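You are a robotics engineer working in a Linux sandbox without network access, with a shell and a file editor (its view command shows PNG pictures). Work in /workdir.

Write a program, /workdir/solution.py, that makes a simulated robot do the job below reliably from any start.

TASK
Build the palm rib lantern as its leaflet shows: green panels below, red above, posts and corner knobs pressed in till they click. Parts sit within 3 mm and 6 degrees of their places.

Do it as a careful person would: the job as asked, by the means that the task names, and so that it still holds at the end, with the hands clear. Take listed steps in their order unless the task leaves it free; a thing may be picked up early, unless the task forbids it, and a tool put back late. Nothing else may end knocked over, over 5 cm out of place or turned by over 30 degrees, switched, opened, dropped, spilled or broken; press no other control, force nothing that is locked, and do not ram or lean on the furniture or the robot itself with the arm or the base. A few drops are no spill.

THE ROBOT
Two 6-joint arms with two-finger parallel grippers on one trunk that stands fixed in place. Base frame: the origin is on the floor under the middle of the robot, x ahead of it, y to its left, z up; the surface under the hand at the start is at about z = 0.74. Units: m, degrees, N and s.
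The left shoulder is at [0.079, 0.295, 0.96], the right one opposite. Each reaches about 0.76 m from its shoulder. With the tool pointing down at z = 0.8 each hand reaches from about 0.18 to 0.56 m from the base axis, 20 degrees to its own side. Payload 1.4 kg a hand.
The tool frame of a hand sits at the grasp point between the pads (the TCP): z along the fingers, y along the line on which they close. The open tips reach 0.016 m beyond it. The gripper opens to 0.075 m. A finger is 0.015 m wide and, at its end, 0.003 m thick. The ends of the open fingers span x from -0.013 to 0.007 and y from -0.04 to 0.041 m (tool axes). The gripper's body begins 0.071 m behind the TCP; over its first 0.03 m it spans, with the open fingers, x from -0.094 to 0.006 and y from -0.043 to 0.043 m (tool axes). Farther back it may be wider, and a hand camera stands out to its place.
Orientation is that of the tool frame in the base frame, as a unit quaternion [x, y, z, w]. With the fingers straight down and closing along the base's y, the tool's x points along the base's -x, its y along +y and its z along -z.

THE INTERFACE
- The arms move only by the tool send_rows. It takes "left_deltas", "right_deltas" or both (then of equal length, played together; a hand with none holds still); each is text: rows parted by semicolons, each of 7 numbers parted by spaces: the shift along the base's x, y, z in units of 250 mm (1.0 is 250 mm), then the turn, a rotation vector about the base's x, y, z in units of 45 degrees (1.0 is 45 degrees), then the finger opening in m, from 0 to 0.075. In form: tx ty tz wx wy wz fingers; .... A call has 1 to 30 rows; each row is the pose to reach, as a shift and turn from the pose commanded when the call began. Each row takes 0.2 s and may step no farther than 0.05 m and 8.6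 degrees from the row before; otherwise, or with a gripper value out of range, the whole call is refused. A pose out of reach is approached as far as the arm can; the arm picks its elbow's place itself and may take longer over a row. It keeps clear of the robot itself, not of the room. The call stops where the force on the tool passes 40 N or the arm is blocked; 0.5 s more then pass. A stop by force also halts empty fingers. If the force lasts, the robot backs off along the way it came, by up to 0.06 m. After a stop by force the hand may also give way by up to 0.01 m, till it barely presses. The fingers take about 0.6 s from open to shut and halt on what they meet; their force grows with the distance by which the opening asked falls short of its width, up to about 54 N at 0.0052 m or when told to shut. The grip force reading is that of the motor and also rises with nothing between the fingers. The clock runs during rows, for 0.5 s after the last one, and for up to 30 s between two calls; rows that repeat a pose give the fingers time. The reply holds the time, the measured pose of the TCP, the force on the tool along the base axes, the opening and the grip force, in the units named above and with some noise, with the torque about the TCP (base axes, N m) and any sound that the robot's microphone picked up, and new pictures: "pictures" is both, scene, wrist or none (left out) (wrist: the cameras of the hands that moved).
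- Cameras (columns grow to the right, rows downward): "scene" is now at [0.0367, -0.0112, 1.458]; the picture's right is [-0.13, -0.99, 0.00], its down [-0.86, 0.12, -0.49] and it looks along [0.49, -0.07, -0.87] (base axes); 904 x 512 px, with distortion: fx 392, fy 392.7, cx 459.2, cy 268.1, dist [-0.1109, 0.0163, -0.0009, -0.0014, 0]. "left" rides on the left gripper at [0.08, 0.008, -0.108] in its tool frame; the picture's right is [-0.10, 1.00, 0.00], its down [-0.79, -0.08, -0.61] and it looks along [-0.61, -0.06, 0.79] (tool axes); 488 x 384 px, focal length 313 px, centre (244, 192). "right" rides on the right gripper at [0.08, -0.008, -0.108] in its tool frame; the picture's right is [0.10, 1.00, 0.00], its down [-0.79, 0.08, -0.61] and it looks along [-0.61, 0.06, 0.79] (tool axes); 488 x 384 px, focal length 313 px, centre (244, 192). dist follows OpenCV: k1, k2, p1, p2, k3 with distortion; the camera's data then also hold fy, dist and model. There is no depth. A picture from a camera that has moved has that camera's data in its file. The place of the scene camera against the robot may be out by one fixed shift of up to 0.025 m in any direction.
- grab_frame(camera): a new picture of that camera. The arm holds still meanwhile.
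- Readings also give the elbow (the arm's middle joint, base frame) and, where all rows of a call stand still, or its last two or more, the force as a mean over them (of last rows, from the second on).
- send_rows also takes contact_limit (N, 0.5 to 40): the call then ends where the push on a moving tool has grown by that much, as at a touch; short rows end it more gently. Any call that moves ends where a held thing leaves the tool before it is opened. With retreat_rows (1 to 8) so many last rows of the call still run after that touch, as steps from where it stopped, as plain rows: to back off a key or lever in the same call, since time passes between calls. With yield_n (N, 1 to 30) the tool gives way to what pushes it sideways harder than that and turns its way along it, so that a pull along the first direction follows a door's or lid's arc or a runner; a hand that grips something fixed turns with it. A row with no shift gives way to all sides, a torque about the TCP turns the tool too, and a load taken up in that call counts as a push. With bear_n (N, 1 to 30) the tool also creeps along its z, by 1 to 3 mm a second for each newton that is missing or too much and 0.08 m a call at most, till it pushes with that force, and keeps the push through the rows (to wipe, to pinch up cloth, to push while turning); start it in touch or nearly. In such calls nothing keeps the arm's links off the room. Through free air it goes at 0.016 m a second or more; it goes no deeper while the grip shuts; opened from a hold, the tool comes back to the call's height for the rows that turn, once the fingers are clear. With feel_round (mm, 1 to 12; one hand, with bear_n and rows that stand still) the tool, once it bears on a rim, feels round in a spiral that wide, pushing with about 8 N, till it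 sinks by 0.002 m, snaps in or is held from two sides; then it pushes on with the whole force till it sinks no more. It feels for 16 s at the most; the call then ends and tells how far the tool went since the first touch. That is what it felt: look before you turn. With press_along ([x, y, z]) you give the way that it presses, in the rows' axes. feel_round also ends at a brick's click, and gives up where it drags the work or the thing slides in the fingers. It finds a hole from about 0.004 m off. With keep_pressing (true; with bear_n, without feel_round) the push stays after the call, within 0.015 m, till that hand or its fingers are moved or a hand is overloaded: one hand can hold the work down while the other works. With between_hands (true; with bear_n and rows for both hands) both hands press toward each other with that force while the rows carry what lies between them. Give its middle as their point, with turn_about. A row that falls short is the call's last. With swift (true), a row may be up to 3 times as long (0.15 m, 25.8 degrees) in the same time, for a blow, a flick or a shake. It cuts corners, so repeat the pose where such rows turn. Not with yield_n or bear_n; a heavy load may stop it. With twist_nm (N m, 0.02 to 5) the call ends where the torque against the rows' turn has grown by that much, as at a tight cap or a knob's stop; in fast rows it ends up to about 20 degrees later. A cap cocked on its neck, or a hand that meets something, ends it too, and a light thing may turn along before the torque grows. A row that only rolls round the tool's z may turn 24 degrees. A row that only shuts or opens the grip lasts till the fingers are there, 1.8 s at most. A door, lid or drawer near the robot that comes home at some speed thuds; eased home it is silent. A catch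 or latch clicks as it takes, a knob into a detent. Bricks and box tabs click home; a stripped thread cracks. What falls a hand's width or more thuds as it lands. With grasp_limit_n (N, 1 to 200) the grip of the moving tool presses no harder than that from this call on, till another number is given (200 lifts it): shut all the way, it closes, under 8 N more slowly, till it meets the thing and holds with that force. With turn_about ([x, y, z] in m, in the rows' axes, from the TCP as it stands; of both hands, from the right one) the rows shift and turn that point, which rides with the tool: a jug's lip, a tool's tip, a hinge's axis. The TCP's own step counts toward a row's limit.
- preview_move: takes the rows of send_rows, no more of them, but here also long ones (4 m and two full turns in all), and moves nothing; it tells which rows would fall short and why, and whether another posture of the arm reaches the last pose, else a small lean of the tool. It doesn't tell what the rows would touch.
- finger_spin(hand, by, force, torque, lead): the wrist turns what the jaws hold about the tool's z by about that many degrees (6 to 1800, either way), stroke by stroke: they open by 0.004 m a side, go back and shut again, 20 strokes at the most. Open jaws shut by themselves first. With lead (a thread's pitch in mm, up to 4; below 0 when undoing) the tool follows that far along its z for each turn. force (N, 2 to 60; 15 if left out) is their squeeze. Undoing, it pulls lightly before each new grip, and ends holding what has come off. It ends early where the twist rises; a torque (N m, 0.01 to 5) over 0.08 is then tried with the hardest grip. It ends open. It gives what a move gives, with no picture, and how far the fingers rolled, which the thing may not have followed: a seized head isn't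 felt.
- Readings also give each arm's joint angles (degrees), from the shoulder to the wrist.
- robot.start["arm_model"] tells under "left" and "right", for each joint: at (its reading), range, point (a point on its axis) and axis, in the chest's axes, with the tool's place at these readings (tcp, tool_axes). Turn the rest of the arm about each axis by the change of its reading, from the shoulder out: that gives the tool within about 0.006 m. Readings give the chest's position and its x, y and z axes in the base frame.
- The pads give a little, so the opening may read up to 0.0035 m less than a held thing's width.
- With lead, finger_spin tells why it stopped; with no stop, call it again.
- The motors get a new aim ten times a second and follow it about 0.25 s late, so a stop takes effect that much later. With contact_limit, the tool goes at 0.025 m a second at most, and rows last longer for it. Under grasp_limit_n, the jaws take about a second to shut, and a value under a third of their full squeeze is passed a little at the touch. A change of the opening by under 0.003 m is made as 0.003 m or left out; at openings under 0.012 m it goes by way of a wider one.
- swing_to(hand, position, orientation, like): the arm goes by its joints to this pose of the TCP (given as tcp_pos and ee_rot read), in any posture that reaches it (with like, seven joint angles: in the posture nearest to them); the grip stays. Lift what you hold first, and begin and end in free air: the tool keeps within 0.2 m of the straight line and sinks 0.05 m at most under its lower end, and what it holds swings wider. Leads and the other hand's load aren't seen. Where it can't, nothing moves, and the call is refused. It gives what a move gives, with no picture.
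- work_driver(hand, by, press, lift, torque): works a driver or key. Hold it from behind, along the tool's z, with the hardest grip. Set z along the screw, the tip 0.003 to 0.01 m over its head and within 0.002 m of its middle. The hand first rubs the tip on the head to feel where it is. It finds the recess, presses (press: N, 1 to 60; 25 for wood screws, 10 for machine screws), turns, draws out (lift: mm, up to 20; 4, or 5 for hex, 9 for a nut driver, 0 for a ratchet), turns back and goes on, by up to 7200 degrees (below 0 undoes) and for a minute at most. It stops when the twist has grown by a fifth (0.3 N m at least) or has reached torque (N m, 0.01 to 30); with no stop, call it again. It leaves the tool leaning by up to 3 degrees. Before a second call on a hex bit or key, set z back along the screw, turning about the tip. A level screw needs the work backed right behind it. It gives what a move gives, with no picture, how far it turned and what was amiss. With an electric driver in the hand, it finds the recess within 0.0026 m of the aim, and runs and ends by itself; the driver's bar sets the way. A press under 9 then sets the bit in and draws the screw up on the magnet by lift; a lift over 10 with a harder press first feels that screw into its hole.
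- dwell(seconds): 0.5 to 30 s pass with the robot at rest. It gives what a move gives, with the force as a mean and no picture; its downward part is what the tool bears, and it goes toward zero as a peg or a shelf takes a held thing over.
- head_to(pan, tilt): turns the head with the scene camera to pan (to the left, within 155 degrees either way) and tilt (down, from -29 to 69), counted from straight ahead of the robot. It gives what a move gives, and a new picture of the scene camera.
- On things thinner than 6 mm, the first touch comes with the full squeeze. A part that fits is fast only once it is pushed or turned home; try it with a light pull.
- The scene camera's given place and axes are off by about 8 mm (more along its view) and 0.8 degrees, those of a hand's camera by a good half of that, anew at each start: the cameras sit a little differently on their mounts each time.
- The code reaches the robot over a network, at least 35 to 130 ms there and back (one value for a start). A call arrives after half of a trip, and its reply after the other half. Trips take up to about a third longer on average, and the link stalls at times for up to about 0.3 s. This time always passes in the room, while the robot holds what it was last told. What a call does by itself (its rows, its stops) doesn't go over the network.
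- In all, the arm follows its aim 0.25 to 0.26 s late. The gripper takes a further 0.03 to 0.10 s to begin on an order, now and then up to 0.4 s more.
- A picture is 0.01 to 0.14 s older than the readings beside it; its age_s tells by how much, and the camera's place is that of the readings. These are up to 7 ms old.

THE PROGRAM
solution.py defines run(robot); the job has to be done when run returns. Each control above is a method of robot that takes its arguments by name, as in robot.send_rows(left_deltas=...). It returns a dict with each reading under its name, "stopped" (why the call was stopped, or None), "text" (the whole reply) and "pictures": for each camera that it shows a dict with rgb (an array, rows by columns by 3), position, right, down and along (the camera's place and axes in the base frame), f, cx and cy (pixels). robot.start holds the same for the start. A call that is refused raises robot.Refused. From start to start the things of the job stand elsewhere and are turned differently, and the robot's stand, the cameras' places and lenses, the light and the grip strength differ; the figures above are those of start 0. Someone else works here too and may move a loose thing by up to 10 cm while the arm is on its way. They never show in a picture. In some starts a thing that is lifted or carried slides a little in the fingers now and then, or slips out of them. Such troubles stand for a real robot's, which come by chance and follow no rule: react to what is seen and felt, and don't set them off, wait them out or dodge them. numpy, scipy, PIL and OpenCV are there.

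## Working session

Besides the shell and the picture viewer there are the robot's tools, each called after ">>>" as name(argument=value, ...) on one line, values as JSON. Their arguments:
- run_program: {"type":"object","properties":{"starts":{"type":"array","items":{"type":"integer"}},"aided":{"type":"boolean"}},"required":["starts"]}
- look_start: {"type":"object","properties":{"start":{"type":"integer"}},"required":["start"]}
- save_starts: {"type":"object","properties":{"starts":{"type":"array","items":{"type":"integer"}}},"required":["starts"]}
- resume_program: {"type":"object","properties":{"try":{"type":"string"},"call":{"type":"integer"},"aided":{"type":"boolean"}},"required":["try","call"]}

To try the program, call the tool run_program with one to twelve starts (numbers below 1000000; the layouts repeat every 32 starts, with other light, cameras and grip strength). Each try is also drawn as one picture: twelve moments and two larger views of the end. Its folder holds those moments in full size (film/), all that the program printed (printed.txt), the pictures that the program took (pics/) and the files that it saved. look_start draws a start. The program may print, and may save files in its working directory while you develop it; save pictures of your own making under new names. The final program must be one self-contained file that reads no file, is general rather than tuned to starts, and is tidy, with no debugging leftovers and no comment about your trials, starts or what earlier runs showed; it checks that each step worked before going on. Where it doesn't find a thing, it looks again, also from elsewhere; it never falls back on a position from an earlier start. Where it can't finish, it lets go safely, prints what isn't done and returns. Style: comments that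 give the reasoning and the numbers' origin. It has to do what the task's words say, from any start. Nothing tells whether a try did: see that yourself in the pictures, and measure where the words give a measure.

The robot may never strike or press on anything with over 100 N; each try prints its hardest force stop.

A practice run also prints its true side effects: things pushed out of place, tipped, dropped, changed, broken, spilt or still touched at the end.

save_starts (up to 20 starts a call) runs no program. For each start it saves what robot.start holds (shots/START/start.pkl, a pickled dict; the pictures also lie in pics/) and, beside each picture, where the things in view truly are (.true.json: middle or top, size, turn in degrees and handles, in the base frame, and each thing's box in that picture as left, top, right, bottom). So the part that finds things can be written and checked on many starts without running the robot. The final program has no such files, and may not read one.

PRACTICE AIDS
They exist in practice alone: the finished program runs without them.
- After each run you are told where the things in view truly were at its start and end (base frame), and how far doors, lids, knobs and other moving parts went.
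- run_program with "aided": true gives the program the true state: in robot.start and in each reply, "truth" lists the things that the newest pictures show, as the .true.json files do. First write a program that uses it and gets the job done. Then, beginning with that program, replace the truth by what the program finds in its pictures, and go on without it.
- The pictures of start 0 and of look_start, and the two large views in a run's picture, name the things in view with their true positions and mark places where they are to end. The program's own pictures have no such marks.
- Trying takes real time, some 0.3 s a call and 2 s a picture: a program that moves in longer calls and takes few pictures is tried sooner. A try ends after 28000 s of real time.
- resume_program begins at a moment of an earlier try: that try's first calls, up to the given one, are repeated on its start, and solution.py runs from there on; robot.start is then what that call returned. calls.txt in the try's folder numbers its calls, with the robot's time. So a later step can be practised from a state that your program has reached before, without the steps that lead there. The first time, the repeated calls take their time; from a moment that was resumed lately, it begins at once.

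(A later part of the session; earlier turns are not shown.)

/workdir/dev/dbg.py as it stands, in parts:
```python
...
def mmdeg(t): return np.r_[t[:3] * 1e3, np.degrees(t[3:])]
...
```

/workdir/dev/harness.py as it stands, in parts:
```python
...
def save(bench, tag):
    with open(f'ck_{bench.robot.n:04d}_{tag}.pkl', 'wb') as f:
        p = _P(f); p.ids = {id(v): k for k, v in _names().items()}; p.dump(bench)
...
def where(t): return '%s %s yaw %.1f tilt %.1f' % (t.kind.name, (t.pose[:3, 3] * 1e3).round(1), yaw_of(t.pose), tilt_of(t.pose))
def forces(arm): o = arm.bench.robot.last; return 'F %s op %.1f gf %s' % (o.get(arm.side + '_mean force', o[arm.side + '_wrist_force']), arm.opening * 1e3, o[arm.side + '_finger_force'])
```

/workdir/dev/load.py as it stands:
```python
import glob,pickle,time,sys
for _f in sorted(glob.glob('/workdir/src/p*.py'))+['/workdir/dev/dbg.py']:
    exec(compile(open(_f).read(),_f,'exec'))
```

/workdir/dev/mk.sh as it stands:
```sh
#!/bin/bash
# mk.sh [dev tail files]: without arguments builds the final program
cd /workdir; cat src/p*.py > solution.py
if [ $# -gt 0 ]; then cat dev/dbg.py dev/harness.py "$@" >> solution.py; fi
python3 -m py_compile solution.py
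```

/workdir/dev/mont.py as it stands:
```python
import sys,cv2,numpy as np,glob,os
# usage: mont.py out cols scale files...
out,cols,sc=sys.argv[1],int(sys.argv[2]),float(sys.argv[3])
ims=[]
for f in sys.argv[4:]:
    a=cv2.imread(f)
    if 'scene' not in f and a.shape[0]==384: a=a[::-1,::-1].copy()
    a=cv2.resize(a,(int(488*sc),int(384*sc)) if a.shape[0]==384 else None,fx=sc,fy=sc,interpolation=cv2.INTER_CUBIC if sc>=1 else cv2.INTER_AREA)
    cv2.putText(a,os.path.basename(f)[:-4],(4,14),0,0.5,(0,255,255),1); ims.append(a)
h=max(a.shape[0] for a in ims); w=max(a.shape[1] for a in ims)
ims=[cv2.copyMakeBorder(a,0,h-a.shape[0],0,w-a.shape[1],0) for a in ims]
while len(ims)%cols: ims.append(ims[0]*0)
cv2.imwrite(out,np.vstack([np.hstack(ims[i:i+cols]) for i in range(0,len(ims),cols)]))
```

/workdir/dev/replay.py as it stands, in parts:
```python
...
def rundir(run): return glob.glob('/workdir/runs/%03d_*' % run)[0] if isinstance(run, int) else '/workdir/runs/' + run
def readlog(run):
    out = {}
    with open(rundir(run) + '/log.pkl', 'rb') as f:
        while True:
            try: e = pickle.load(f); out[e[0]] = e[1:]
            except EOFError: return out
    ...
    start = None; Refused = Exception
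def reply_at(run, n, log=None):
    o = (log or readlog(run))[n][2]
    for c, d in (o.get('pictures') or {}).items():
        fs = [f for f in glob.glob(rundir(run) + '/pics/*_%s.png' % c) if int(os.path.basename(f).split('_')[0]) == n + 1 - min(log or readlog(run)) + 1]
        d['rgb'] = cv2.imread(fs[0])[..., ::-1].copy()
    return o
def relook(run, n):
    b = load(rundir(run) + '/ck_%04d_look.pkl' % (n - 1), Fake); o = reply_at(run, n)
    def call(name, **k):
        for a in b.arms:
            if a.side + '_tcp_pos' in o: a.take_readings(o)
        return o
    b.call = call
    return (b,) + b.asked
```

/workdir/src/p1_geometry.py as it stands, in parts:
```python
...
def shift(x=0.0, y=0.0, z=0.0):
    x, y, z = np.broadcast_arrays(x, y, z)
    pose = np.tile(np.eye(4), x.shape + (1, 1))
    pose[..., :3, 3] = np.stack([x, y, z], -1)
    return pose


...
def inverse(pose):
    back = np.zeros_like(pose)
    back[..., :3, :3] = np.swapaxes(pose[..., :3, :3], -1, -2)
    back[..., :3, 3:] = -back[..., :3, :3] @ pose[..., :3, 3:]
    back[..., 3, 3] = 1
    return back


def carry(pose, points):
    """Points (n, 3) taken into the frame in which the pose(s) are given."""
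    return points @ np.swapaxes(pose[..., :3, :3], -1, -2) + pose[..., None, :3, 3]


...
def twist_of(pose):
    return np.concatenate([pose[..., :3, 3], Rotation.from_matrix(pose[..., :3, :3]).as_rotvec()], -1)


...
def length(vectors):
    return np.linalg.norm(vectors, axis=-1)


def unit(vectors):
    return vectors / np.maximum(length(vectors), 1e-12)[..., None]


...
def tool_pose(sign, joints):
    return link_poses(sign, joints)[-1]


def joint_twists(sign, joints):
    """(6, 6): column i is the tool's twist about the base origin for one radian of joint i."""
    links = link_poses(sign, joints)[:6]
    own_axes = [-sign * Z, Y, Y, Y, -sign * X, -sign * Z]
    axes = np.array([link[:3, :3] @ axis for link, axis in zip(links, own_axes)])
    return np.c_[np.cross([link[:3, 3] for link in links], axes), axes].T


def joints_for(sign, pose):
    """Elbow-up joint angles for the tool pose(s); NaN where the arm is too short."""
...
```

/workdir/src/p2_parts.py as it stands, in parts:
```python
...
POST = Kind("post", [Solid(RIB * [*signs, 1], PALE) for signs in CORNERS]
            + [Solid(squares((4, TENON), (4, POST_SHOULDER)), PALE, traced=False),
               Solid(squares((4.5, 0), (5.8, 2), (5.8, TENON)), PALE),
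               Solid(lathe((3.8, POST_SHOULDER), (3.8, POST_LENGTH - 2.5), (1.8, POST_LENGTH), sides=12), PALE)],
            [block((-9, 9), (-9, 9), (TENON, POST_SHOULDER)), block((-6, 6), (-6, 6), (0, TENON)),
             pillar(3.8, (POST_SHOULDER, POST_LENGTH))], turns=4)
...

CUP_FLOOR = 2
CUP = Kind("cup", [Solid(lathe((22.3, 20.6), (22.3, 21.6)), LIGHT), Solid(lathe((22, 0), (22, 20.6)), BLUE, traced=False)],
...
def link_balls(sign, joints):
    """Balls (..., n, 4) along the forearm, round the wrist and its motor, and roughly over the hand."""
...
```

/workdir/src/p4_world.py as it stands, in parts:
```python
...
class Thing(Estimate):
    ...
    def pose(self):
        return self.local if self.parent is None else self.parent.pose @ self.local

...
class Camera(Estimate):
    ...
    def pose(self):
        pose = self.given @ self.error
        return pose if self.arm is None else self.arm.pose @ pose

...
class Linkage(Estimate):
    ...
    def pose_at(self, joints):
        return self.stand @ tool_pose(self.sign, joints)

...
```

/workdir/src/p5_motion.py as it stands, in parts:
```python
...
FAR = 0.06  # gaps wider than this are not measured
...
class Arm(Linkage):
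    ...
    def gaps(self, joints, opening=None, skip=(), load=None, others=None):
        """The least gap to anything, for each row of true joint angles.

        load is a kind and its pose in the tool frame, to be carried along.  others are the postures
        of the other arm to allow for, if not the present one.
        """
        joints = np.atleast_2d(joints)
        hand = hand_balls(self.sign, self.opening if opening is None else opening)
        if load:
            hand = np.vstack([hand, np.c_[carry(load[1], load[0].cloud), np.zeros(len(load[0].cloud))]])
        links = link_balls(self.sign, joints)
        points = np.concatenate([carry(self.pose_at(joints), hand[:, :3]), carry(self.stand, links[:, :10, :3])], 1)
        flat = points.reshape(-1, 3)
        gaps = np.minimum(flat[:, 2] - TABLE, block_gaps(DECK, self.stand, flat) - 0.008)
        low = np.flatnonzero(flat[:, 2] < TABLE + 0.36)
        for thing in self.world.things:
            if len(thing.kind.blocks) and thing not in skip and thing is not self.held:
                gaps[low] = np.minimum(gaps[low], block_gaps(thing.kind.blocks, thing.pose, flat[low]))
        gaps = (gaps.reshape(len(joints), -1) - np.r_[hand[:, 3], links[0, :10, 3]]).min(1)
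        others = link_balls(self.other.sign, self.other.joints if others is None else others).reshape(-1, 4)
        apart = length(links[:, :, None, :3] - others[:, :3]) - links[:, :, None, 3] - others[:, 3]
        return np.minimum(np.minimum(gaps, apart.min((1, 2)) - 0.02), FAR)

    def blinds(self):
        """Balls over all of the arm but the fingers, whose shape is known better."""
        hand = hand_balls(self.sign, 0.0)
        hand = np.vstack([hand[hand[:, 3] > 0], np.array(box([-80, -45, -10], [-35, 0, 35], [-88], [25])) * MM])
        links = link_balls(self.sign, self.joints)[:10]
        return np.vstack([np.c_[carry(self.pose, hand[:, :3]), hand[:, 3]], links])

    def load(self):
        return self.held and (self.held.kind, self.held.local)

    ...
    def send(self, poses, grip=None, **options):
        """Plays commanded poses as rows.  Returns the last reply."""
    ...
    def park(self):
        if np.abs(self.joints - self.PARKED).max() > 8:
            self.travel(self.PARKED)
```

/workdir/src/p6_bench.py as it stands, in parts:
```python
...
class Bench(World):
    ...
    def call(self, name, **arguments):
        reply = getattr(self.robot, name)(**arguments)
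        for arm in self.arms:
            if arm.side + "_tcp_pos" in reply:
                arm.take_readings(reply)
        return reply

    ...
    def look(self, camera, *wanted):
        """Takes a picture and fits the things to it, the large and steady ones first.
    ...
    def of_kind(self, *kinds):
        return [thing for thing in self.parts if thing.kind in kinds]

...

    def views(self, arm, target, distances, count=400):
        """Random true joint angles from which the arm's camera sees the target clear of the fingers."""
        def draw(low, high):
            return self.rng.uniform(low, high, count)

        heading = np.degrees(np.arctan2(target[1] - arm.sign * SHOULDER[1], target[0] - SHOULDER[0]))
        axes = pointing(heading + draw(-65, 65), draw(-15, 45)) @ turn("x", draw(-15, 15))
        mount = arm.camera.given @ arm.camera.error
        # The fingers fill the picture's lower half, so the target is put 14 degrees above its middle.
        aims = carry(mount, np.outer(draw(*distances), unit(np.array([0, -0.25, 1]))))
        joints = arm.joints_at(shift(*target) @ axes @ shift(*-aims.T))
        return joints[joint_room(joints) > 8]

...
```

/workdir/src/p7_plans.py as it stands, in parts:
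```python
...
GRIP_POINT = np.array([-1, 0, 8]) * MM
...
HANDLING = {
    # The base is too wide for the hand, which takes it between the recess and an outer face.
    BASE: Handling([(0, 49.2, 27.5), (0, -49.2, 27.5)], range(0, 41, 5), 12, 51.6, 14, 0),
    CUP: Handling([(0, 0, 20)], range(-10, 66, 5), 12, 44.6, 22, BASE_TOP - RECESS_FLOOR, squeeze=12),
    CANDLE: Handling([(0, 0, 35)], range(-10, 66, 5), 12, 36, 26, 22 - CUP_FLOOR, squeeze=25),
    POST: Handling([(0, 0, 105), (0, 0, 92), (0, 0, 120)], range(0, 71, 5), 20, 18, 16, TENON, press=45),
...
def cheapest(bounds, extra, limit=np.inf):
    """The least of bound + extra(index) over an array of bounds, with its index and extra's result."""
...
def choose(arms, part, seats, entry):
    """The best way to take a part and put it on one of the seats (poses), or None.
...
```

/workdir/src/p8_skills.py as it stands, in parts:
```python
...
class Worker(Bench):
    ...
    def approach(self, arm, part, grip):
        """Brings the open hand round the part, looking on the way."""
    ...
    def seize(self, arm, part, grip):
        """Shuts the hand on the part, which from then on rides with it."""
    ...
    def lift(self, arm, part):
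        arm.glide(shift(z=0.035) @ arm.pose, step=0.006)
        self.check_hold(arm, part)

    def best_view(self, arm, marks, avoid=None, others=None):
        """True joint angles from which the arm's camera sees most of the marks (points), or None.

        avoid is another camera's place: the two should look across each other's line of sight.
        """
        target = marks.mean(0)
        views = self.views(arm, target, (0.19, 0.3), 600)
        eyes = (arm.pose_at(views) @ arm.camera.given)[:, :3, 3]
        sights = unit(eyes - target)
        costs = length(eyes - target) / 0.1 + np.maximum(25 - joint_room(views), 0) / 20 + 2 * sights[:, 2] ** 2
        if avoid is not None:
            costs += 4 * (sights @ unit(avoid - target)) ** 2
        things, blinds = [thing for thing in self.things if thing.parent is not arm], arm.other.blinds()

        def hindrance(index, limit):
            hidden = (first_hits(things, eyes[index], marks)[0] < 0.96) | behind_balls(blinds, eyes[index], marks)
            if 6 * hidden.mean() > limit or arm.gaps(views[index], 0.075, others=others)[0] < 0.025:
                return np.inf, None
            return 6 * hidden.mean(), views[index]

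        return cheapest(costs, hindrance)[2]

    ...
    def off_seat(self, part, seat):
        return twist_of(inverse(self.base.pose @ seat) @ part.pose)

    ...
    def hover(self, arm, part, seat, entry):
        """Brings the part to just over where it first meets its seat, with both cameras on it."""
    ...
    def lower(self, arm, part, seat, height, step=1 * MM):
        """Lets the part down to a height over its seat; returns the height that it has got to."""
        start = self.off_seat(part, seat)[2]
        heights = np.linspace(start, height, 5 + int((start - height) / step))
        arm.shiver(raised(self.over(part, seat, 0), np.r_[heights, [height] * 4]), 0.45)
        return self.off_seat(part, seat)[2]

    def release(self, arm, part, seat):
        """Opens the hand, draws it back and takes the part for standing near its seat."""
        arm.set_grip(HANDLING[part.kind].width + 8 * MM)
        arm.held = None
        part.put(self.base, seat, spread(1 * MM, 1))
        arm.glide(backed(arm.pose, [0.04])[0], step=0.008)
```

>>> resume_program(try="018_start0", call=54)

```text
start 0: the program ran to its end; ended at 290 s after 50 calls; force stops 0; side effects: none; picture: runs/020_start0/film.png
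truly, at the start (base frame, m): lantern base middle [0.534, 0.07, 0.752], turned 92.0 degrees; candle cup middle [0.294, 0.237, 0.751], turned 137.0 degrees; battery candle middle [0.288, 0.161, 0.771], turned -117.0 degrees; green woven panel middle [0.385, 0.419, 0.776], turned -90.0 degrees; green woven panel middle [0.435, 0.291, 0.776], turned -90.0 degrees; green woven panel middle [0.535, 0.419, 0.776], turned -90.0 degrees; green woven panel middle [0.485, 0.291, 0.776], turned -90.0 degrees; red woven panel middle [0.435, 0.419, 0.776], turned -90.0 degrees; red woven panel middle [0.385, 0.291, 0.776], turned -90.0 degrees; red woven panel middle [0.485, 0.419, 0.776], turned -90.0 degrees; red woven panel middle [0.535, 0.291, 0.776], turned -90.0 degrees; top frame middle [0.416, -0.385, 0.745], turned -151.0 degrees; lantern roof middle [0.38, -0.051, 0.765], turned -97.0 degrees; grooved post middle [0.55, -0.085, 0.829], turned -90.0 degrees; corner knob middle [0.324, -0.148, 0.752], turned -127.0 degrees; grooved post middle [0.55, -0.135, 0.829], turned -90.0 degrees
truly, at the end (base frame, m): lantern base middle [0.37, 0.075, 0.752], turned 92.0 degrees; candle cup middle [0.37, 0.075, 0.767], turned 109.0 degrees; battery candle middle [0.371, 0.075, 0.791], turned -121.0 degrees; green woven panel middle [0.385, 0.419, 0.776], turned -90.0 degrees; green woven panel middle [0.435, 0.291, 0.776], turned -90.0 degrees; green woven panel middle [0.535, 0.419, 0.776], turned -90.0 degrees; green woven panel middle [0.485, 0.291, 0.776], turned -90.0 degrees; red woven panel middle [0.435, 0.419, 0.776], turned -90.0 degrees; red woven panel middle [0.385, 0.291, 0.776], turned -90.0 degrees; red woven panel middle [0.485, 0.419, 0.776], turned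 -90.0 degrees; red woven panel middle [0.535, 0.291, 0.776], turned -90.0 degrees; top frame middle [0.416, -0.385, 0.745], turned -151.0 degrees; lantern roof middle [0.379, -0.052, 0.765], turned -95.0 degrees; grooved post middle [0.55, -0.085, 0.829], turned -90.0 degrees; corner knob middle [0.324, -0.148, 0.752], turned -127.0 degrees; grooved post middle [0.55, -0.135, 0.829], turned -90.0 degrees
  look #55 scene | roof 0.98 [-0.6 -1.2  0.   0.   0.   2.1] | candle 0.91 [-3.3  3.   0.1  0.   0.   0. ]
left 2.3208528364726595
  look #57 left | cup 1.0 [ 0.6  0.2 -0.2  0.1 -0.   0.2]
  look #59 left | cup 0.98 [ 0.  -0.2  0.6  0.  -0.  -0.1]
  look #61 left | cup 1.0 [-0.2  0.6 -0.4  0.1  0.1  0.1]
[ 0.17 -0.   -0.44  0.04  0.19  0.11]
F [-0.44, 0.1, -0.14] op 44.2 gf 12.5
  look #66 left | base 0.99 [-1.   0.6  0.9 -0.  -0.2  0.2] | cup 0.9 [-1.6  0.2  1.3  0.2  0.6  0.1]
  look #69 left | base 1.0 [ 0.7 -0.5 -0.3  0.   0.2 -0.2] | cup 0.9 [ 0.  -0.  -0.  -0.1  0.1 -0.3]
hover [ 0.03  0.09 10.55  0.04  0.14 -0.02]
low 0.003 [-0.82  0.81  1.5  -0.06  0.   -0.03] F [0.9, 0.9, 0.2] op 44.2 gf 12.4
low -0.003 [ 0.62 -0.17  0.97 -0.09  0.23 -0.03] F [0.7, 0.1, 1.4] op 44.2 gf 12.9
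low -0.006 [-0.23 -1.38  0.62 -0.03 -0.21 -0.03] F [0.1, 0.9, 2.7] op 44.2 gf 12.6
  look #77 left | base 0.99 [-0.1 -0.6  0.2 -0.1 -0.  -0.2] | cup 0.98 [ 0.2 -1.7  1.2 -0.1  0.2 -0.2]
end [-0.06 -1.1   1.05  0.    0.26 -0.03]
left 1.486921625381549
  look #80 left | candle 1.0 [ 0.5  0.1  0.4 -0.   0.   0.7]
  look #82 left | candle 1.0 [ 0.1  0.1 -0.5  0.  -0.2  0.4]
  look #84 left | candle 1.0 [ 0.   0.1 -0.   0.   0.1  0.4]
[ 0.62  0.09 -0.26 -0.05  0.27  0.23]
F [0.08, 0.36, -0.2] op 34.9 gf 21.4
  look #89 left | base 0.99 [ 0.1  0.1  0.   0.  -0.1  0.1] | candle 0.99 [ 0.1  0.2  0.1 -0.1 -0.3  0.2]
  look #93 left | base 0.99 [-0.3 -0.4  0.8 -0.  -0.  -0.2] | candle 0.94 [-0.2  0.   0.4 -0.1  0.  -0.2]
hover [ 1.01 -0.89 23.26 -0.15 -0.01 -0.11]
low 0.015 [ 0.43  0.3  15.45  0.09  0.04  0.01] F [-0.9, 0.3, -0.1] op 34.9 gf 21.5
low -0.003 [ 1.75 -0.94  1.28 -0.03 -0.39  0.01] F [1.4, -1.0, 3.6] op 34.9 gf 21.8
low -0.006 [ 0.16 -1.36  1.16  0.04 -0.17 -0.1 ] F [-2.2, 2.4, 2.6] op 34.9 gf 22.0
  look #103 left | base 1.0 [-0.6 -0.6 -0.1  0.   0.1  0. ] | candle 1.0 [-0.1 -1.   2.6  0.  -0.   0.1]
end [ 0.55 -0.38  2.67 -0.02 -0.13  0.04]
```

```bash
cd /workdir; sed -i 's/^CUP_FLOOR = 2/CUP_FLOOR = 4/' src/p2_parts.py; cat > /tmp/c2.py <<'EOF'
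exec(open('/workdir/dev/replay.py').read())
b,cam,wanted=relook(20,66)
arm=cam.arm; part=wanted[1]; o=arm.other
print(arm.joints,o.joints)
v=b.views(o,part.pose[:3,3],(.19,.3),600); print(len(v))
g=o.gaps(v,.075,others=o.PARKED); g2=o.gaps(v,.075); print(np.sort(g)[::-1][:40:2]*1e3,np.sort(g2)[::-1][:40:2]*1e3)
eyes = (o.pose_at(v) @ o.camera.given)[:, :3, 3]; print(eyes[np.argsort(-g2)[:10]])
EOF
python3 /tmp/c2.py
```

```text
Traceback (most recent call last):
  File "/tmp/c2.py", line 2, in <module>
    b,cam,wanted=relook(20,66)
                 ~~~~~~^^^^^^^
  File "<string>", line 20, in relook
  File "<string>", line 17, in reply_at
IndexError: list index out of range
```

View /workdir/runs/020_start0/film.png

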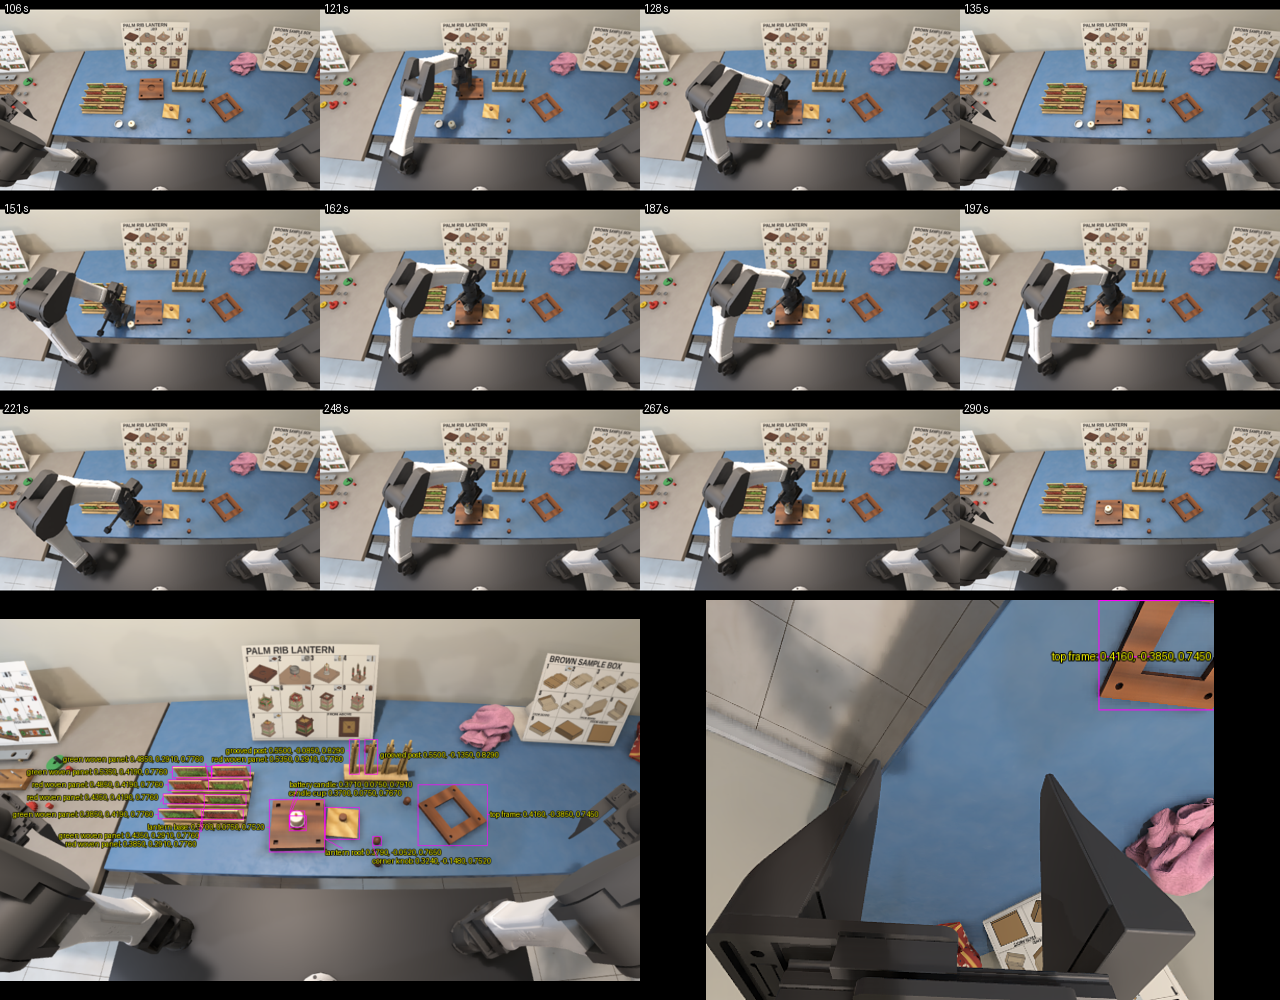

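```bash
cd /workdir; ls runs/020_start0/pics | head -12; ls runs/014_start0/pics | sed -n '7,14p'; ls runs/020_start0/ov* | head -4; ls runs/014_start0/ov* | head -3
```

```text
074_scene.json
074_scene.png
076_left.json
076_left.png
079_left.json
079_left.png
081_left.json
081_left.png
087_left.json
087_left.png
091_left.json
091_left.png
004_scene.json
004_scene.png
005_scene.json
005_scene.png
009_right.json
009_right.png
013_right.json
013_right.png
runs/020_start0/ov_0055.jpg
runs/020_start0/ov_0057.jpg
runs/020_start0/ov_0059.jpg
runs/020_start0/ov_0061.jpg
runs/014_start0/ov_0007.jpg
runs/014_start0/ov_0010.jpg
runs/014_start0/ov_0013.jpg
```

```bash
cd /workdir; python3 - <<'EOF'
s=open('dev/replay.py').read()
old=s[s.index("def reply_at"):s.index("def relook")]
new='''def reply_at(run, n, log=None):
    log = log or readlog(run); o = log[n][2]
    k = sum(1 for m in log if m < n and log[m][2].get('pictures'))
    fs = sorted([f for f in glob.glob(rundir(run) + '/pics/*.png') if not os.path.basename(f).startswith('000_')], key=lambda f: int(os.path.basename(f).split('_')[0]))
    for c, d in (o.get('pictures') or {}).items():
        assert c in fs[k]; d['rgb'] = cv2.imread(fs[k])[..., ::-1].copy()
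    return o
'''
open('dev/replay.py','w').write(s.replace(old,new))
EOF
python3 /tmp/c2.py
```

```text
[36.92 38.12 91.93 45.69 89.18 -6.21] [-60.24  -9.98 100.    80.2   90.36   0.28]
381
[60. 60. 60. 60. 60. 60. 60. 60. 60. 60. 60. 60. 60. 60. 60. 60. 60. 60. 60. 60.] [  3.49 -11.93 -13.58 -16.92 -20.54 -23.61 -28.67 -29.98 -30.97 -31.17 -32.58 -34.54 -35.25 -35.62 -35.72 -36.78 -38.19 -38.62 -38.84 -39.35]
[[ 0.16 -0.07  0.93]
 [ 0.12 -0.02  0.9 ]
 [ 0.12  0.02  0.92]
 [ 0.18 -0.08  0.92]
 [ 0.15 -0.05  0.9 ]
 [ 0.24 -0.13  0.95]
 [ 0.14 -0.01  0.9 ]
 [ 0.15 -0.02  0.93]
 [ 0.16 -0.04  0.89]
 [ 0.27 -0.16  0.93]]
```

```bash
cd /workdir; python3 - <<'EOF'
s=open('src/p6_bench.py').read()
s=s.replace('''    def views(self, arm, target, distances, count=400):''','''    def views(self, arm, target, distances, pitches=(-15, 45), aside=0.0, count=400):''')
s=s.replace('''draw(-15, 45)) @ turn''','''draw(*pitches)) @ turn''')
s=s.replace('''        # The fingers fill the picture's lower half, so the target is put 14 degrees above its middle.
        aims = carry(mount, np.outer(draw(*distances), unit(np.array([0, -0.25, 1]))))
''','''        # The fingers fill the picture's lower half, so the target is put about 14 degrees above its middle.
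        rays = np.c_[draw(-aside, aside), -0.25 + draw(0, aside / 2), np.ones(count)]
        aims = carry(mount, draw(*distances)[:, None] * unit(rays))
''')
open('src/p6_bench.py','w').write(s)
s=open('src/p8_skills.py').read()
s=s.replace("self.views(arm, target, (0.19, 0.3), 600)","self.views(arm, target, (0.2, 0.4), (10, 75), 0.4, 1200)")
open('src/p8_skills.py','w').write(s)
s=open('src/p5_motion.py').read()
s=s.replace("apart.min((1, 2)) - 0.02)","apart.min((1, 2)) - 0.005)")
open('src/p5_motion.py','w').write(s)
EOF
cat > /tmp/c2.py <<'EOF'
exec(open('/workdir/dev/replay.py').read())
b,cam,wanted=relook(20,66)
arm=cam.arm; part=wanted[1]; o=arm.other
v=b.views(o,part.pose[:3,3],(0.2, 0.4), (10, 75), 0.4, 1200); print(len(v))
g2=o.gaps(v,.075); print(np.sort(g2)[::-1][:80:4]*1e3)
t0=time.time()
v=b.best_view(o,carry(part.pose,part.kind.cloud[::10]),cam.pose[:3,3]); eye=(o.pose_at(v) @ o.camera.given)[:3, 3]; print(v,eye,part.pose[:3,3],cam.pose[:3,3],time.time()-t0)
EOF
python3 /tmp/c2.py
```

```text
1005
[60.   60.   60.   60.   60.   60.   60.   59.16 56.91 51.72 49.31 46.22 42.82 41.61 40.93 40.   38.65 36.69 35.67 34.08]
[ 38.24  -4.33 150.05   1.3   60.71 -53.07] [ 0.28 -0.21  0.87] [0.37 0.08 0.79] [0.31 0.15 0.93] 4.655131578445435
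```

```bash
cd /workdir; python3 - <<'EOF'
s=open('src/p5_motion.py').read()
old=s[s.index("        others = link_balls(self.other.sign"):s.index("    def blinds")]
new='''        return np.minimum(gaps, self.apart(joints, others))

    def apart(self, joints, others=None):
        """The gap to the other arm alone."""
        links = link_balls(self.sign, joints)
        others = link_balls(self.other.sign, self.other.joints if others is None else others).reshape(-1, 4)
        gaps = length(links[:, :, None, :3] - others[:, :3]) - links[:, :, None, 3] - others[:, 3]
        return np.minimum(gaps.min((1, 2)) - 0.005, FAR)

'''
s=s.replace(old,new)
open('src/p5_motion.py','w').write(s)
s=open('src/p8_skills.py').read()
s=s.replace('''1200)
''','''1200)
        views = views[arm.apart(views, others) > 0.025]
''')
s=s.replace("        return cheapest(costs, hindrance)[2]","        return cheapest(np.where(costs.argsort().argsort() < 120, costs, np.inf), hindrance)[2]")
open('src/p8_skills.py','w').write(s)
EOF
python3 /tmp/c2.py | tail -1
cat > dev/x3.py <<'EOF'
def run(robot):
    b = load('/workdir/runs/020_start0/ck_0104_candle.pkl', robot); b.__class__ = Worker
    b.look(b.head)
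    seat = shift(.058, .058, .009)
    part = b.of_kind(POST)[0]; entry = HANDLING[POST].entry
    p = choose(b.arms, part, (b.base.pose @ seat)[None], entry); a = p.arm; a.other.park(); print(a.side, p.cost, np.degrees(np.arccos(-p.grip[2,2]))); seat = seat @ p.turn
    b.approach(a, part, p.grip); print(mmdeg(twist_of(inverse(part.pose @ p.grip) @ a.pose)))
    b.seize(a, part, p.grip); print(forces(a)); b.lift(a, part); print(forces(a))
    cams = b.hover(a, part, seat, entry); print('hover', mmdeg(b.off_seat(part, seat)))
    b.seat = seat; b.cams = cams; save(b, 'hover')
    for h in (entry - .005, .004, -.003, -.01):
        b.lower(a, part, seat, h); print('low', h, mmdeg(b.off_seat(part, seat)), forces(a))
    for c in cams: b.look(c, b.base, part)
    save(b, 'low')
    o = a.send([a.command] * 25, bear_n=30, press_along=[0, 0, -1]); print(o['text']); print(mmdeg(b.off_seat(part, seat)), forces(a))
    for c in cams: b.look(c, b.base, part)
    print(mmdeg(b.off_seat(part, seat)))
EOF
ls runs/020_start0/ck*candle*; dev/mk.sh dev/x3.py
```

```text
[ 38.24  -4.33 150.05   1.3   60.71 -53.07] [ 0.28 -0.21  0.87] [0.37 0.08 0.79] [0.31 0.15 0.93] 0.9045314788818359
runs/020_start0/ck_0104_candle.pkl
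```

>>> resume_program(try="020_start0", call=104)

```text
start 0: the program ran to its end; ended at 384 s after 32 calls; force stops 0; side effects: ln post0 is still touched; picture: runs/021_start0/film.png
truly, at the start (base frame, m): lantern base middle [0.534, 0.07, 0.752], turned 92.0 degrees; candle cup middle [0.294, 0.237, 0.751], turned 137.0 degrees; battery candle middle [0.288, 0.161, 0.771], turned -117.0 degrees; green woven panel middle [0.385, 0.419, 0.776], turned -90.0 degrees; green woven panel middle [0.435, 0.291, 0.776], turned -90.0 degrees; green woven panel middle [0.535, 0.419, 0.776], turned -90.0 degrees; green woven panel middle [0.485, 0.291, 0.776], turned -90.0 degrees; red woven panel middle [0.435, 0.419, 0.776], turned -90.0 degrees; red woven panel middle [0.385, 0.291, 0.776], turned -90.0 degrees; red woven panel middle [0.485, 0.419, 0.776], turned -90.0 degrees; red woven panel middle [0.535, 0.291, 0.776], turned -90.0 degrees; top frame middle [0.416, -0.385, 0.745], turned -151.0 degrees; lantern roof middle [0.38, -0.051, 0.765], turned -97.0 degrees; grooved post middle [0.55, -0.085, 0.829], turned -90.0 degrees; corner knob middle [0.324, -0.148, 0.752], turned -127.0 degrees; grooved post middle [0.55, -0.135, 0.829], turned -90.0 degrees
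truly, at the end (base frame, m): lantern base middle [0.38, 0.092, 0.754], turned 93.0 degrees; candle cup middle [0.38, 0.092, 0.769], turned 110.0 degrees; battery candle middle [0.38, 0.093, 0.793], turned -120.0 degrees; green woven panel middle [0.385, 0.419, 0.776], turned -90.0 degrees; green woven panel middle [0.435, 0.291, 0.776], turned -90.0 degrees; green woven panel middle [0.535, 0.419, 0.776], turned -90.0 degrees; green woven panel middle [0.485, 0.291, 0.776], turned -90.0 degrees; red woven panel middle [0.435, 0.419, 0.776], turned -90.0 degrees; red woven panel middle [0.385, 0.291, 0.776], turned -90.0 degrees; red woven panel middle [0.485, 0.419, 0.776], turned -90.0 degrees; red woven panel middle [0.535, 0.291, 0.776], turned -90.0 degrees; top frame middle [0.416, -0.385, 0.745], turned -151.0 degrees; lantern roof middle [0.379, -0.052, 0.765], turned -95.0 degrees; grooved post middle [0.435, 0.155, 0.829], turned 3.0 degrees; corner knob middle [0.324, -0.148, 0.752], turned -127.0 degrees; grooved post middle [0.55, -0.135, 0.829], turned -90.0 degrees
  look #109 right | post 0.86 [-0.3 -0.2 -0.2  0.1  0.1  0.1]
  look #111 right | post 0.86 [-0.1 -0.2  0.  -0.   0.  -0.1]
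[-1.02 -0.11 -0.19 -0.04  0.12  0.03]
F [0.46, 0.39, 0.78] op 17.3 gf 54.1
F [-0.1, -0.1, -0.2] op 17.3 gf 54.2
  look #117 left | base 0.99 [-0.4  0.9 -0.7  0.1 -0.1 -0.1] | post 0.98 [ 2.3  1.  -0.5  0.5 -0.8 -1.1]
  look #118 right | base 1.0 [ 0.  -0.7  0.2  0.1 -0.2  0.1] | post 0.83 [-1.3  0.1  0.1 -0.1 -0.2  0.9]
  look #122 left | base 0.97 [ 0.3 -0.1 -0.1  0.  -0.   0. ] | post 0.94 [-1.1 -1.  -0.1 -0.2  0.4 -0.2]
  look #123 right | base 1.0 [-0.4  0.4  0.1  0.1  0.1 -0. ] | post 0.9 [ 0.6  0.2 -0.1  0.  -0.   0.2]
hover [-0.7  -0.21 16.14  0.08  0.1  -0.01]
low 0.009999999999999998 [ 0.91 -0.31 13.67 -0.15 -0.23  0.19] F [1.6, 2.1, -0.1] op 17.3 gf 54.1
low 0.004 [ 0.25  0.18  7.49  0.08  0.1  -0.  ] F [-1.2, -1.6, -0.8] op 17.3 gf 54.3
low -0.003 [ 1.04 -0.67  1.13 -0.08 -0.2  -0.04] F [-2.8, -1.6, -0.7] op 17.3 gf 54.2
low -0.01 [ 0.94 -0.11  0.2  -0.01 -0.49 -0.01] F [-2.0, -1.6, 1.1] op 17.3 gf 54.5
  look #132 left | base 0.98 [-0.1  0.   0.6 -0.1  0.  -0.1] | post 0.98 [-0.1 -0.1  0.6 -0.   0.1 -0.1]
  look #133 right | base 1.0 [ 0.1 -0.5 -0.4 -0.2  0.  -0. ] | post 0.94 [-0.4 -0.2 -0.4 -0.   0.2  0.1]
   #134 send_rows {'heard': 'snap'}
t: 383.5
left_tcp_pos: [0.4677, 0.2792, 0.8719]
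left_ee_rot: [0.549, 0.771, -0.244, 0.211]
left_wrist_force: [-0.3, 0.3, 0.3]
left_mean force: [-0.04, -0.01, 0.08]
left_torque: [0.01, 0.01, -0.01]
left_opening: 0.0749
left_finger_force: 0.1
left_joint angles: [-6.6, 35.5, 0.0, 84.7, 60.6, 52.4, -77.7]
left_elbow: [0.2322, 0.3198, 1.1748]
right_tcp_pos: [0.431, 0.1699, 0.869]
right_ee_rot: [0.681, -0.624, -0.235, -0.303]
right_wrist_force: [-4.0, -6.7, 17.0]
right_mean force: [-1.73, -4.31, 15.59]
right_torque: [-0.21, 0.79, 0.19]
right_opening: 0.0173
right_finger_force: 53.8
right_joint angles: [47.1, 52.5, 0.0, 61.6, 27.5, 64.1, -38.7]
right_elbow: [0.216, -0.132, 1.1208]
right joints allow a turn about the tool's z of: [160.0, -70.0]
chest position: [-0.0001, -0.0001, 0.9601]
chest axes: [[1.0, 0.0, 0.0003], [0.0, 1.0, 0.0002], [-0.0003, -0.0002, 1.0]]
head pan, tilt: [0.0, 62.0]
heard: snap
[38.77 -7.86 -4.87 -0.9  -8.58  0.82] F [-1.73, -4.31, 15.59] op 17.3 gf 53.8
  look #135 left | base 0.05 [-0.   0.1 -0.   0.  -0.   0. ] | post 0.1 [ 0.1  0.  -0.  -0.  -0.   0. ]
  look #136 right | base 0.0  | post 0.25 [ 0.4  0.5  0.5  0.1 -0.1  0.1]
[38.78 -7.86 -4.88 -0.9  -8.57  0.82]
```

```bash
cd /workdir/runs/021_start0; python3 ../../dev/mont.py /tmp/a.png 3 0.62 ov_0111.jpg ov_0117.jpg ov_0118.jpg ov_0132.jpg ov_0135.jpg ov_0136.jpg
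```

```text
(no output)
```

View /tmp/a.png

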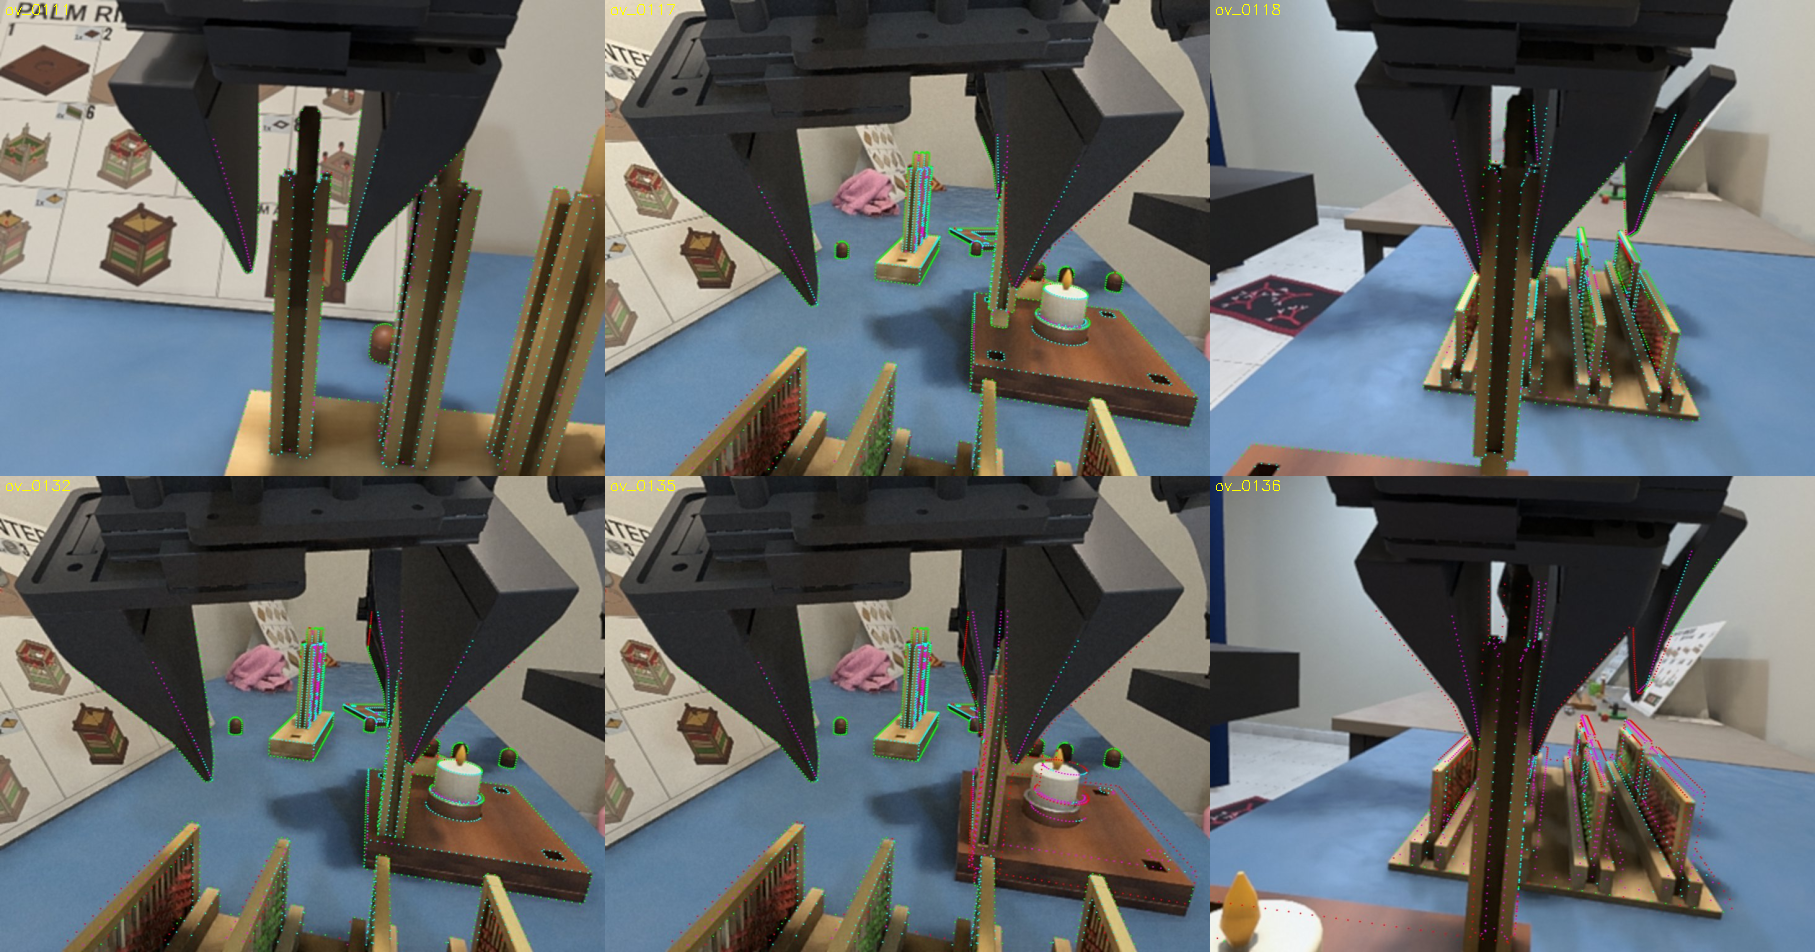

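```bash
cd /workdir; cat > dev/x3.py <<'EOF'
def run(robot):
    b = load('/workdir/runs/021_start0/ck_0133_low.pkl', robot); b.__class__ = Worker
    a = b.arms[1]; part = a.held; seat = b.seat
    K = np.array([80, 80, 80, 10, 10, 10.]); q0 = a.read.copy(); rows = []
    at = carry(a.read_pose, GRIP_POINT[None])[0]; d = unit(np.r_[-.1, -.1, -1])
    def dq(F): return np.degrees(joint_twists(a.sign, q0).T @ np.r_[F * d, np.cross(at, F * d)] / K)
    last = 0
    for F in (5, 9, 12, 15, 18, 21, 25, 12, 0):
        o = a.send(tool_pose(a.sign, np.array([q0 + dq(f) for f in np.r_[np.linspace(last, F, 8), F, F, F]]))); last = F
        f = np.array(o['right_mean force']); w = np.r_[f, np.array(o['right_torque']) + np.cross(a.read_pose[:3, 3], f)]
        tau = -joint_twists(a.sign, a.read).T @ w; e = np.radians(joints_for(a.sign, a.command) - a.read)
        print(F, f, 'K', tau / e, 'tau', tau, mmdeg(b.off_seat(part, seat)))
    for c in b.cams: b.look(c, b.base, part)
    print(mmdeg(b.off_seat(part, seat)))
    b.release(a, part, seat)
    for c in b.cams: b.look(c, b.base, part)
    print(mmdeg(b.off_seat(part, seat)))
    a.other.park(); a.park(); save(b, 'post')
EOF
dev/mk.sh dev/x3.py
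```

```text
(no output)
```

>>> resume_program(try="021_start0", call=133)

```text
start 0: the program crashed; ended at 395 s after 7 calls; force stops 0; side effects: ln post0 is still touched; picture: runs/022_start0/film.png
truly, at the start (base frame, m): lantern base middle [0.534, 0.07, 0.752], turned 92.0 degrees; candle cup middle [0.294, 0.237, 0.751], turned 137.0 degrees; battery candle middle [0.288, 0.161, 0.771], turned -117.0 degrees; green woven panel middle [0.385, 0.419, 0.776], turned -90.0 degrees; green woven panel middle [0.435, 0.291, 0.776], turned -90.0 degrees; green woven panel middle [0.535, 0.419, 0.776], turned -90.0 degrees; green woven panel middle [0.485, 0.291, 0.776], turned -90.0 degrees; red woven panel middle [0.435, 0.419, 0.776], turned -90.0 degrees; red woven panel middle [0.385, 0.291, 0.776], turned -90.0 degrees; red woven panel middle [0.485, 0.419, 0.776], turned -90.0 degrees; red woven panel middle [0.535, 0.291, 0.776], turned -90.0 degrees; top frame middle [0.416, -0.385, 0.745], turned -151.0 degrees; lantern roof middle [0.38, -0.051, 0.765], turned -97.0 degrees; grooved post middle [0.55, -0.085, 0.829], turned -90.0 degrees; corner knob middle [0.324, -0.148, 0.752], turned -127.0 degrees; grooved post middle [0.55, -0.135, 0.829], turned -90.0 degrees
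truly, at the end (base frame, m): lantern base middle [0.37, 0.075, 0.752], turned 92.0 degrees; candle cup middle [0.37, 0.075, 0.767], turned 109.0 degrees; battery candle middle [0.371, 0.075, 0.791], turned -121.0 degrees; green woven panel middle [0.385, 0.419, 0.776], turned -90.0 degrees; green woven panel middle [0.435, 0.291, 0.776], turned -90.0 degrees; green woven panel middle [0.535, 0.419, 0.776], turned -90.0 degrees; green woven panel middle [0.485, 0.291, 0.776], turned -90.0 degrees; red woven panel middle [0.435, 0.419, 0.776], turned -90.0 degrees; red woven panel middle [0.385, 0.291, 0.776], turned -90.0 degrees; red woven panel middle [0.485, 0.419, 0.776], turned -90.0 degrees; red woven panel middle [0.535, 0.291, 0.776], turned -90.0 degrees; top frame middle [0.416, -0.385, 0.745], turned -151.0 degrees; lantern roof middle [0.379, -0.052, 0.765], turned -95.0 degrees; grooved post middle [0.426, 0.135, 0.829], turned 2.0 degrees; corner knob middle [0.324, -0.148, 0.752], turned -127.0 degrees; corner knob middle [0.454, -0.25, 0.752], turned 172.0 degrees
5 [2.97 3.08 5.46] K [182.37  89.38 179.8   22.22   3.84  18.94] tau [0.23 3.4  2.93 1.47 0.08 0.13] [ 1.01  2.19 -0.4   0.23 -0.53  0.32]
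9 [2.73 2.81 8.98] K [-191.76   91.09   87.64   16.76    8.22   17.82] tau [0.2  5.36 4.07 1.73 0.23 0.14] [-1.56  3.88 -1.84  0.67  0.06  0.13]
12 [ 0.62  0.69 10.67] K [-48.74  75.96  72.46   9.28   9.92  10.11] tau [-0.01  6.14  4.03  1.32  0.4   0.11] [-1.66  5.61 -2.77  0.95  0.02  0.26]
15 [-0.02  0.44 13.52] K [-206.28   76.63   69.41    8.22    9.48    6.82] tau [-0.18  7.69  4.87  1.47  0.5   0.1 ] [-1.8   7.26 -3.55  1.25  0.03  0.42]
18 [ 1.06  1.46 16.66] K [-74.19  79.85  74.93   9.62   9.86   9.11] tau [-0.08  9.55  6.29  2.06  0.6   0.16] [-3.07  8.53 -5.13  1.51  0.28  0.4 ]
   #139 send_rows {'stopped': 'stopped in row 11 (right hand): the arm was blocked; the commanded pose is now the measured one', 'heard': 'snap', 'stops so far': 1, 'stopped in row 11 (right hand)': 'the arm was blocked; the commanded pose is now the measured one'}
solution.py:1642: RuntimeWarning: divide by zero encountered in divide
  print(F, f, 'K', tau / e, 'tau', tau, mmdeg(b.off_seat(part, seat)))
21 [ 0.47  1.45 18.53] K [-inf  inf  inf  inf  inf  inf] tau [-0.22 10.42  6.7   2.02  0.39  0.11] [ 2.61  2.29 -0.25  0.46 -0.65  0.36]
Traceback (most recent call last):
  File "solution.py", line 1639, in run
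    o = a.send(tool_pose(a.sign, np.array([q0 + dq(f) for f in np.r_[np.linspace(last, F, 8), F, F, F]]))); last = F
  File "solution.py", line 1069, in send
    reply = self.bench.call("send_rows", **{self.side + "_deltas": text}, **options)
  File "solution.py", line 1178, in call
    reply = getattr(self.robot, name)(**arguments)
  File "solution.py", line 1606, in f
    o = getattr(s.r, name)(**kw); s.n += 1; s.t = o.get('t', s.t); s.last = o
Refused: row 1 steps farther than a row can; nothing moved
```

```bash
cd /workdir; ls src runs | tail -32 | tr '\n' ' '; cat > dev/x3.py <<'EOF'
def run(robot):
    b = load('/workdir/runs/021_start0/ck_0133_low.pkl', robot); b.__class__ = Worker
    a = b.arms[1]; part = a.held; seat = b.seat
    K = np.array([80, 80, 80, 10, 10, 10.]); q0 = a.read.copy(); P0 = a.read_pose.copy()
    at = carry(a.read_pose, GRIP_POINT[None])[0]; d = unit(np.r_[-.1, -.1, -1])
    def dq(F): return np.degrees(joint_twists(a.sign, q0).T @ np.r_[F * d, np.cross(at, F * d)] / K)
    def cmd(fs): return tool_pose(a.sign, np.array([q0 + dq(f) for f in fs]))
    for F in (10, 18, 21, 30): print(F, dq(F), (cmd([F])[0][:3, 3] - P0[:3, 3]) * 1e3)
    def show(tag, o): print(tag, o.get('right_mean force'), o['right_wrist_force'], mmdeg(b.off_seat(part, seat)))
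    show('slow', a.send(cmd(np.linspace(1, 30, 30))))
    show('back', a.send([P0] * 3))
    show('fast', a.send(cmd([7, 14, 21, 28, 28])))
    show('back', a.send([P0] * 3) if a.astray and length(a.command[:3, 3] - P0[:3, 3]) < .04 else a.send(cmd([21, 14, 7, 0, 0])))
    show('bear', a.send(cmd(np.r_[np.linspace(2, 12, 6)])))
    rows = cmd(np.r_[np.linspace(12, 26, 12), [26] * 10]); rows[:, 2, 3] = a.command[2, 3]
    o = a.send(rows, bear_n=26, press_along=[0, 0, -1]); show('bear', o)
    show('after', b.call('dwell', seconds=1))
    for c in b.cams: b.look(c, b.base, part)
EOF
dev/mk.sh dev/x3.py
```

```text
008_start5 008_start6 008_start7 008_start8 008_start9 009_start14 009_start16 009_start28 009_start29 010_start18 011_start0 012_start0 013_start0 014_start0 015_start0 016_start0 017_start0 018_start0 019_start0 020_start0 021_start0 022_start0  src: p1_geometry.py p2_parts.py p3_vision.py p4_world.py p5_motion.py p6_bench.py p7_plans.py p8_skills.py 
```

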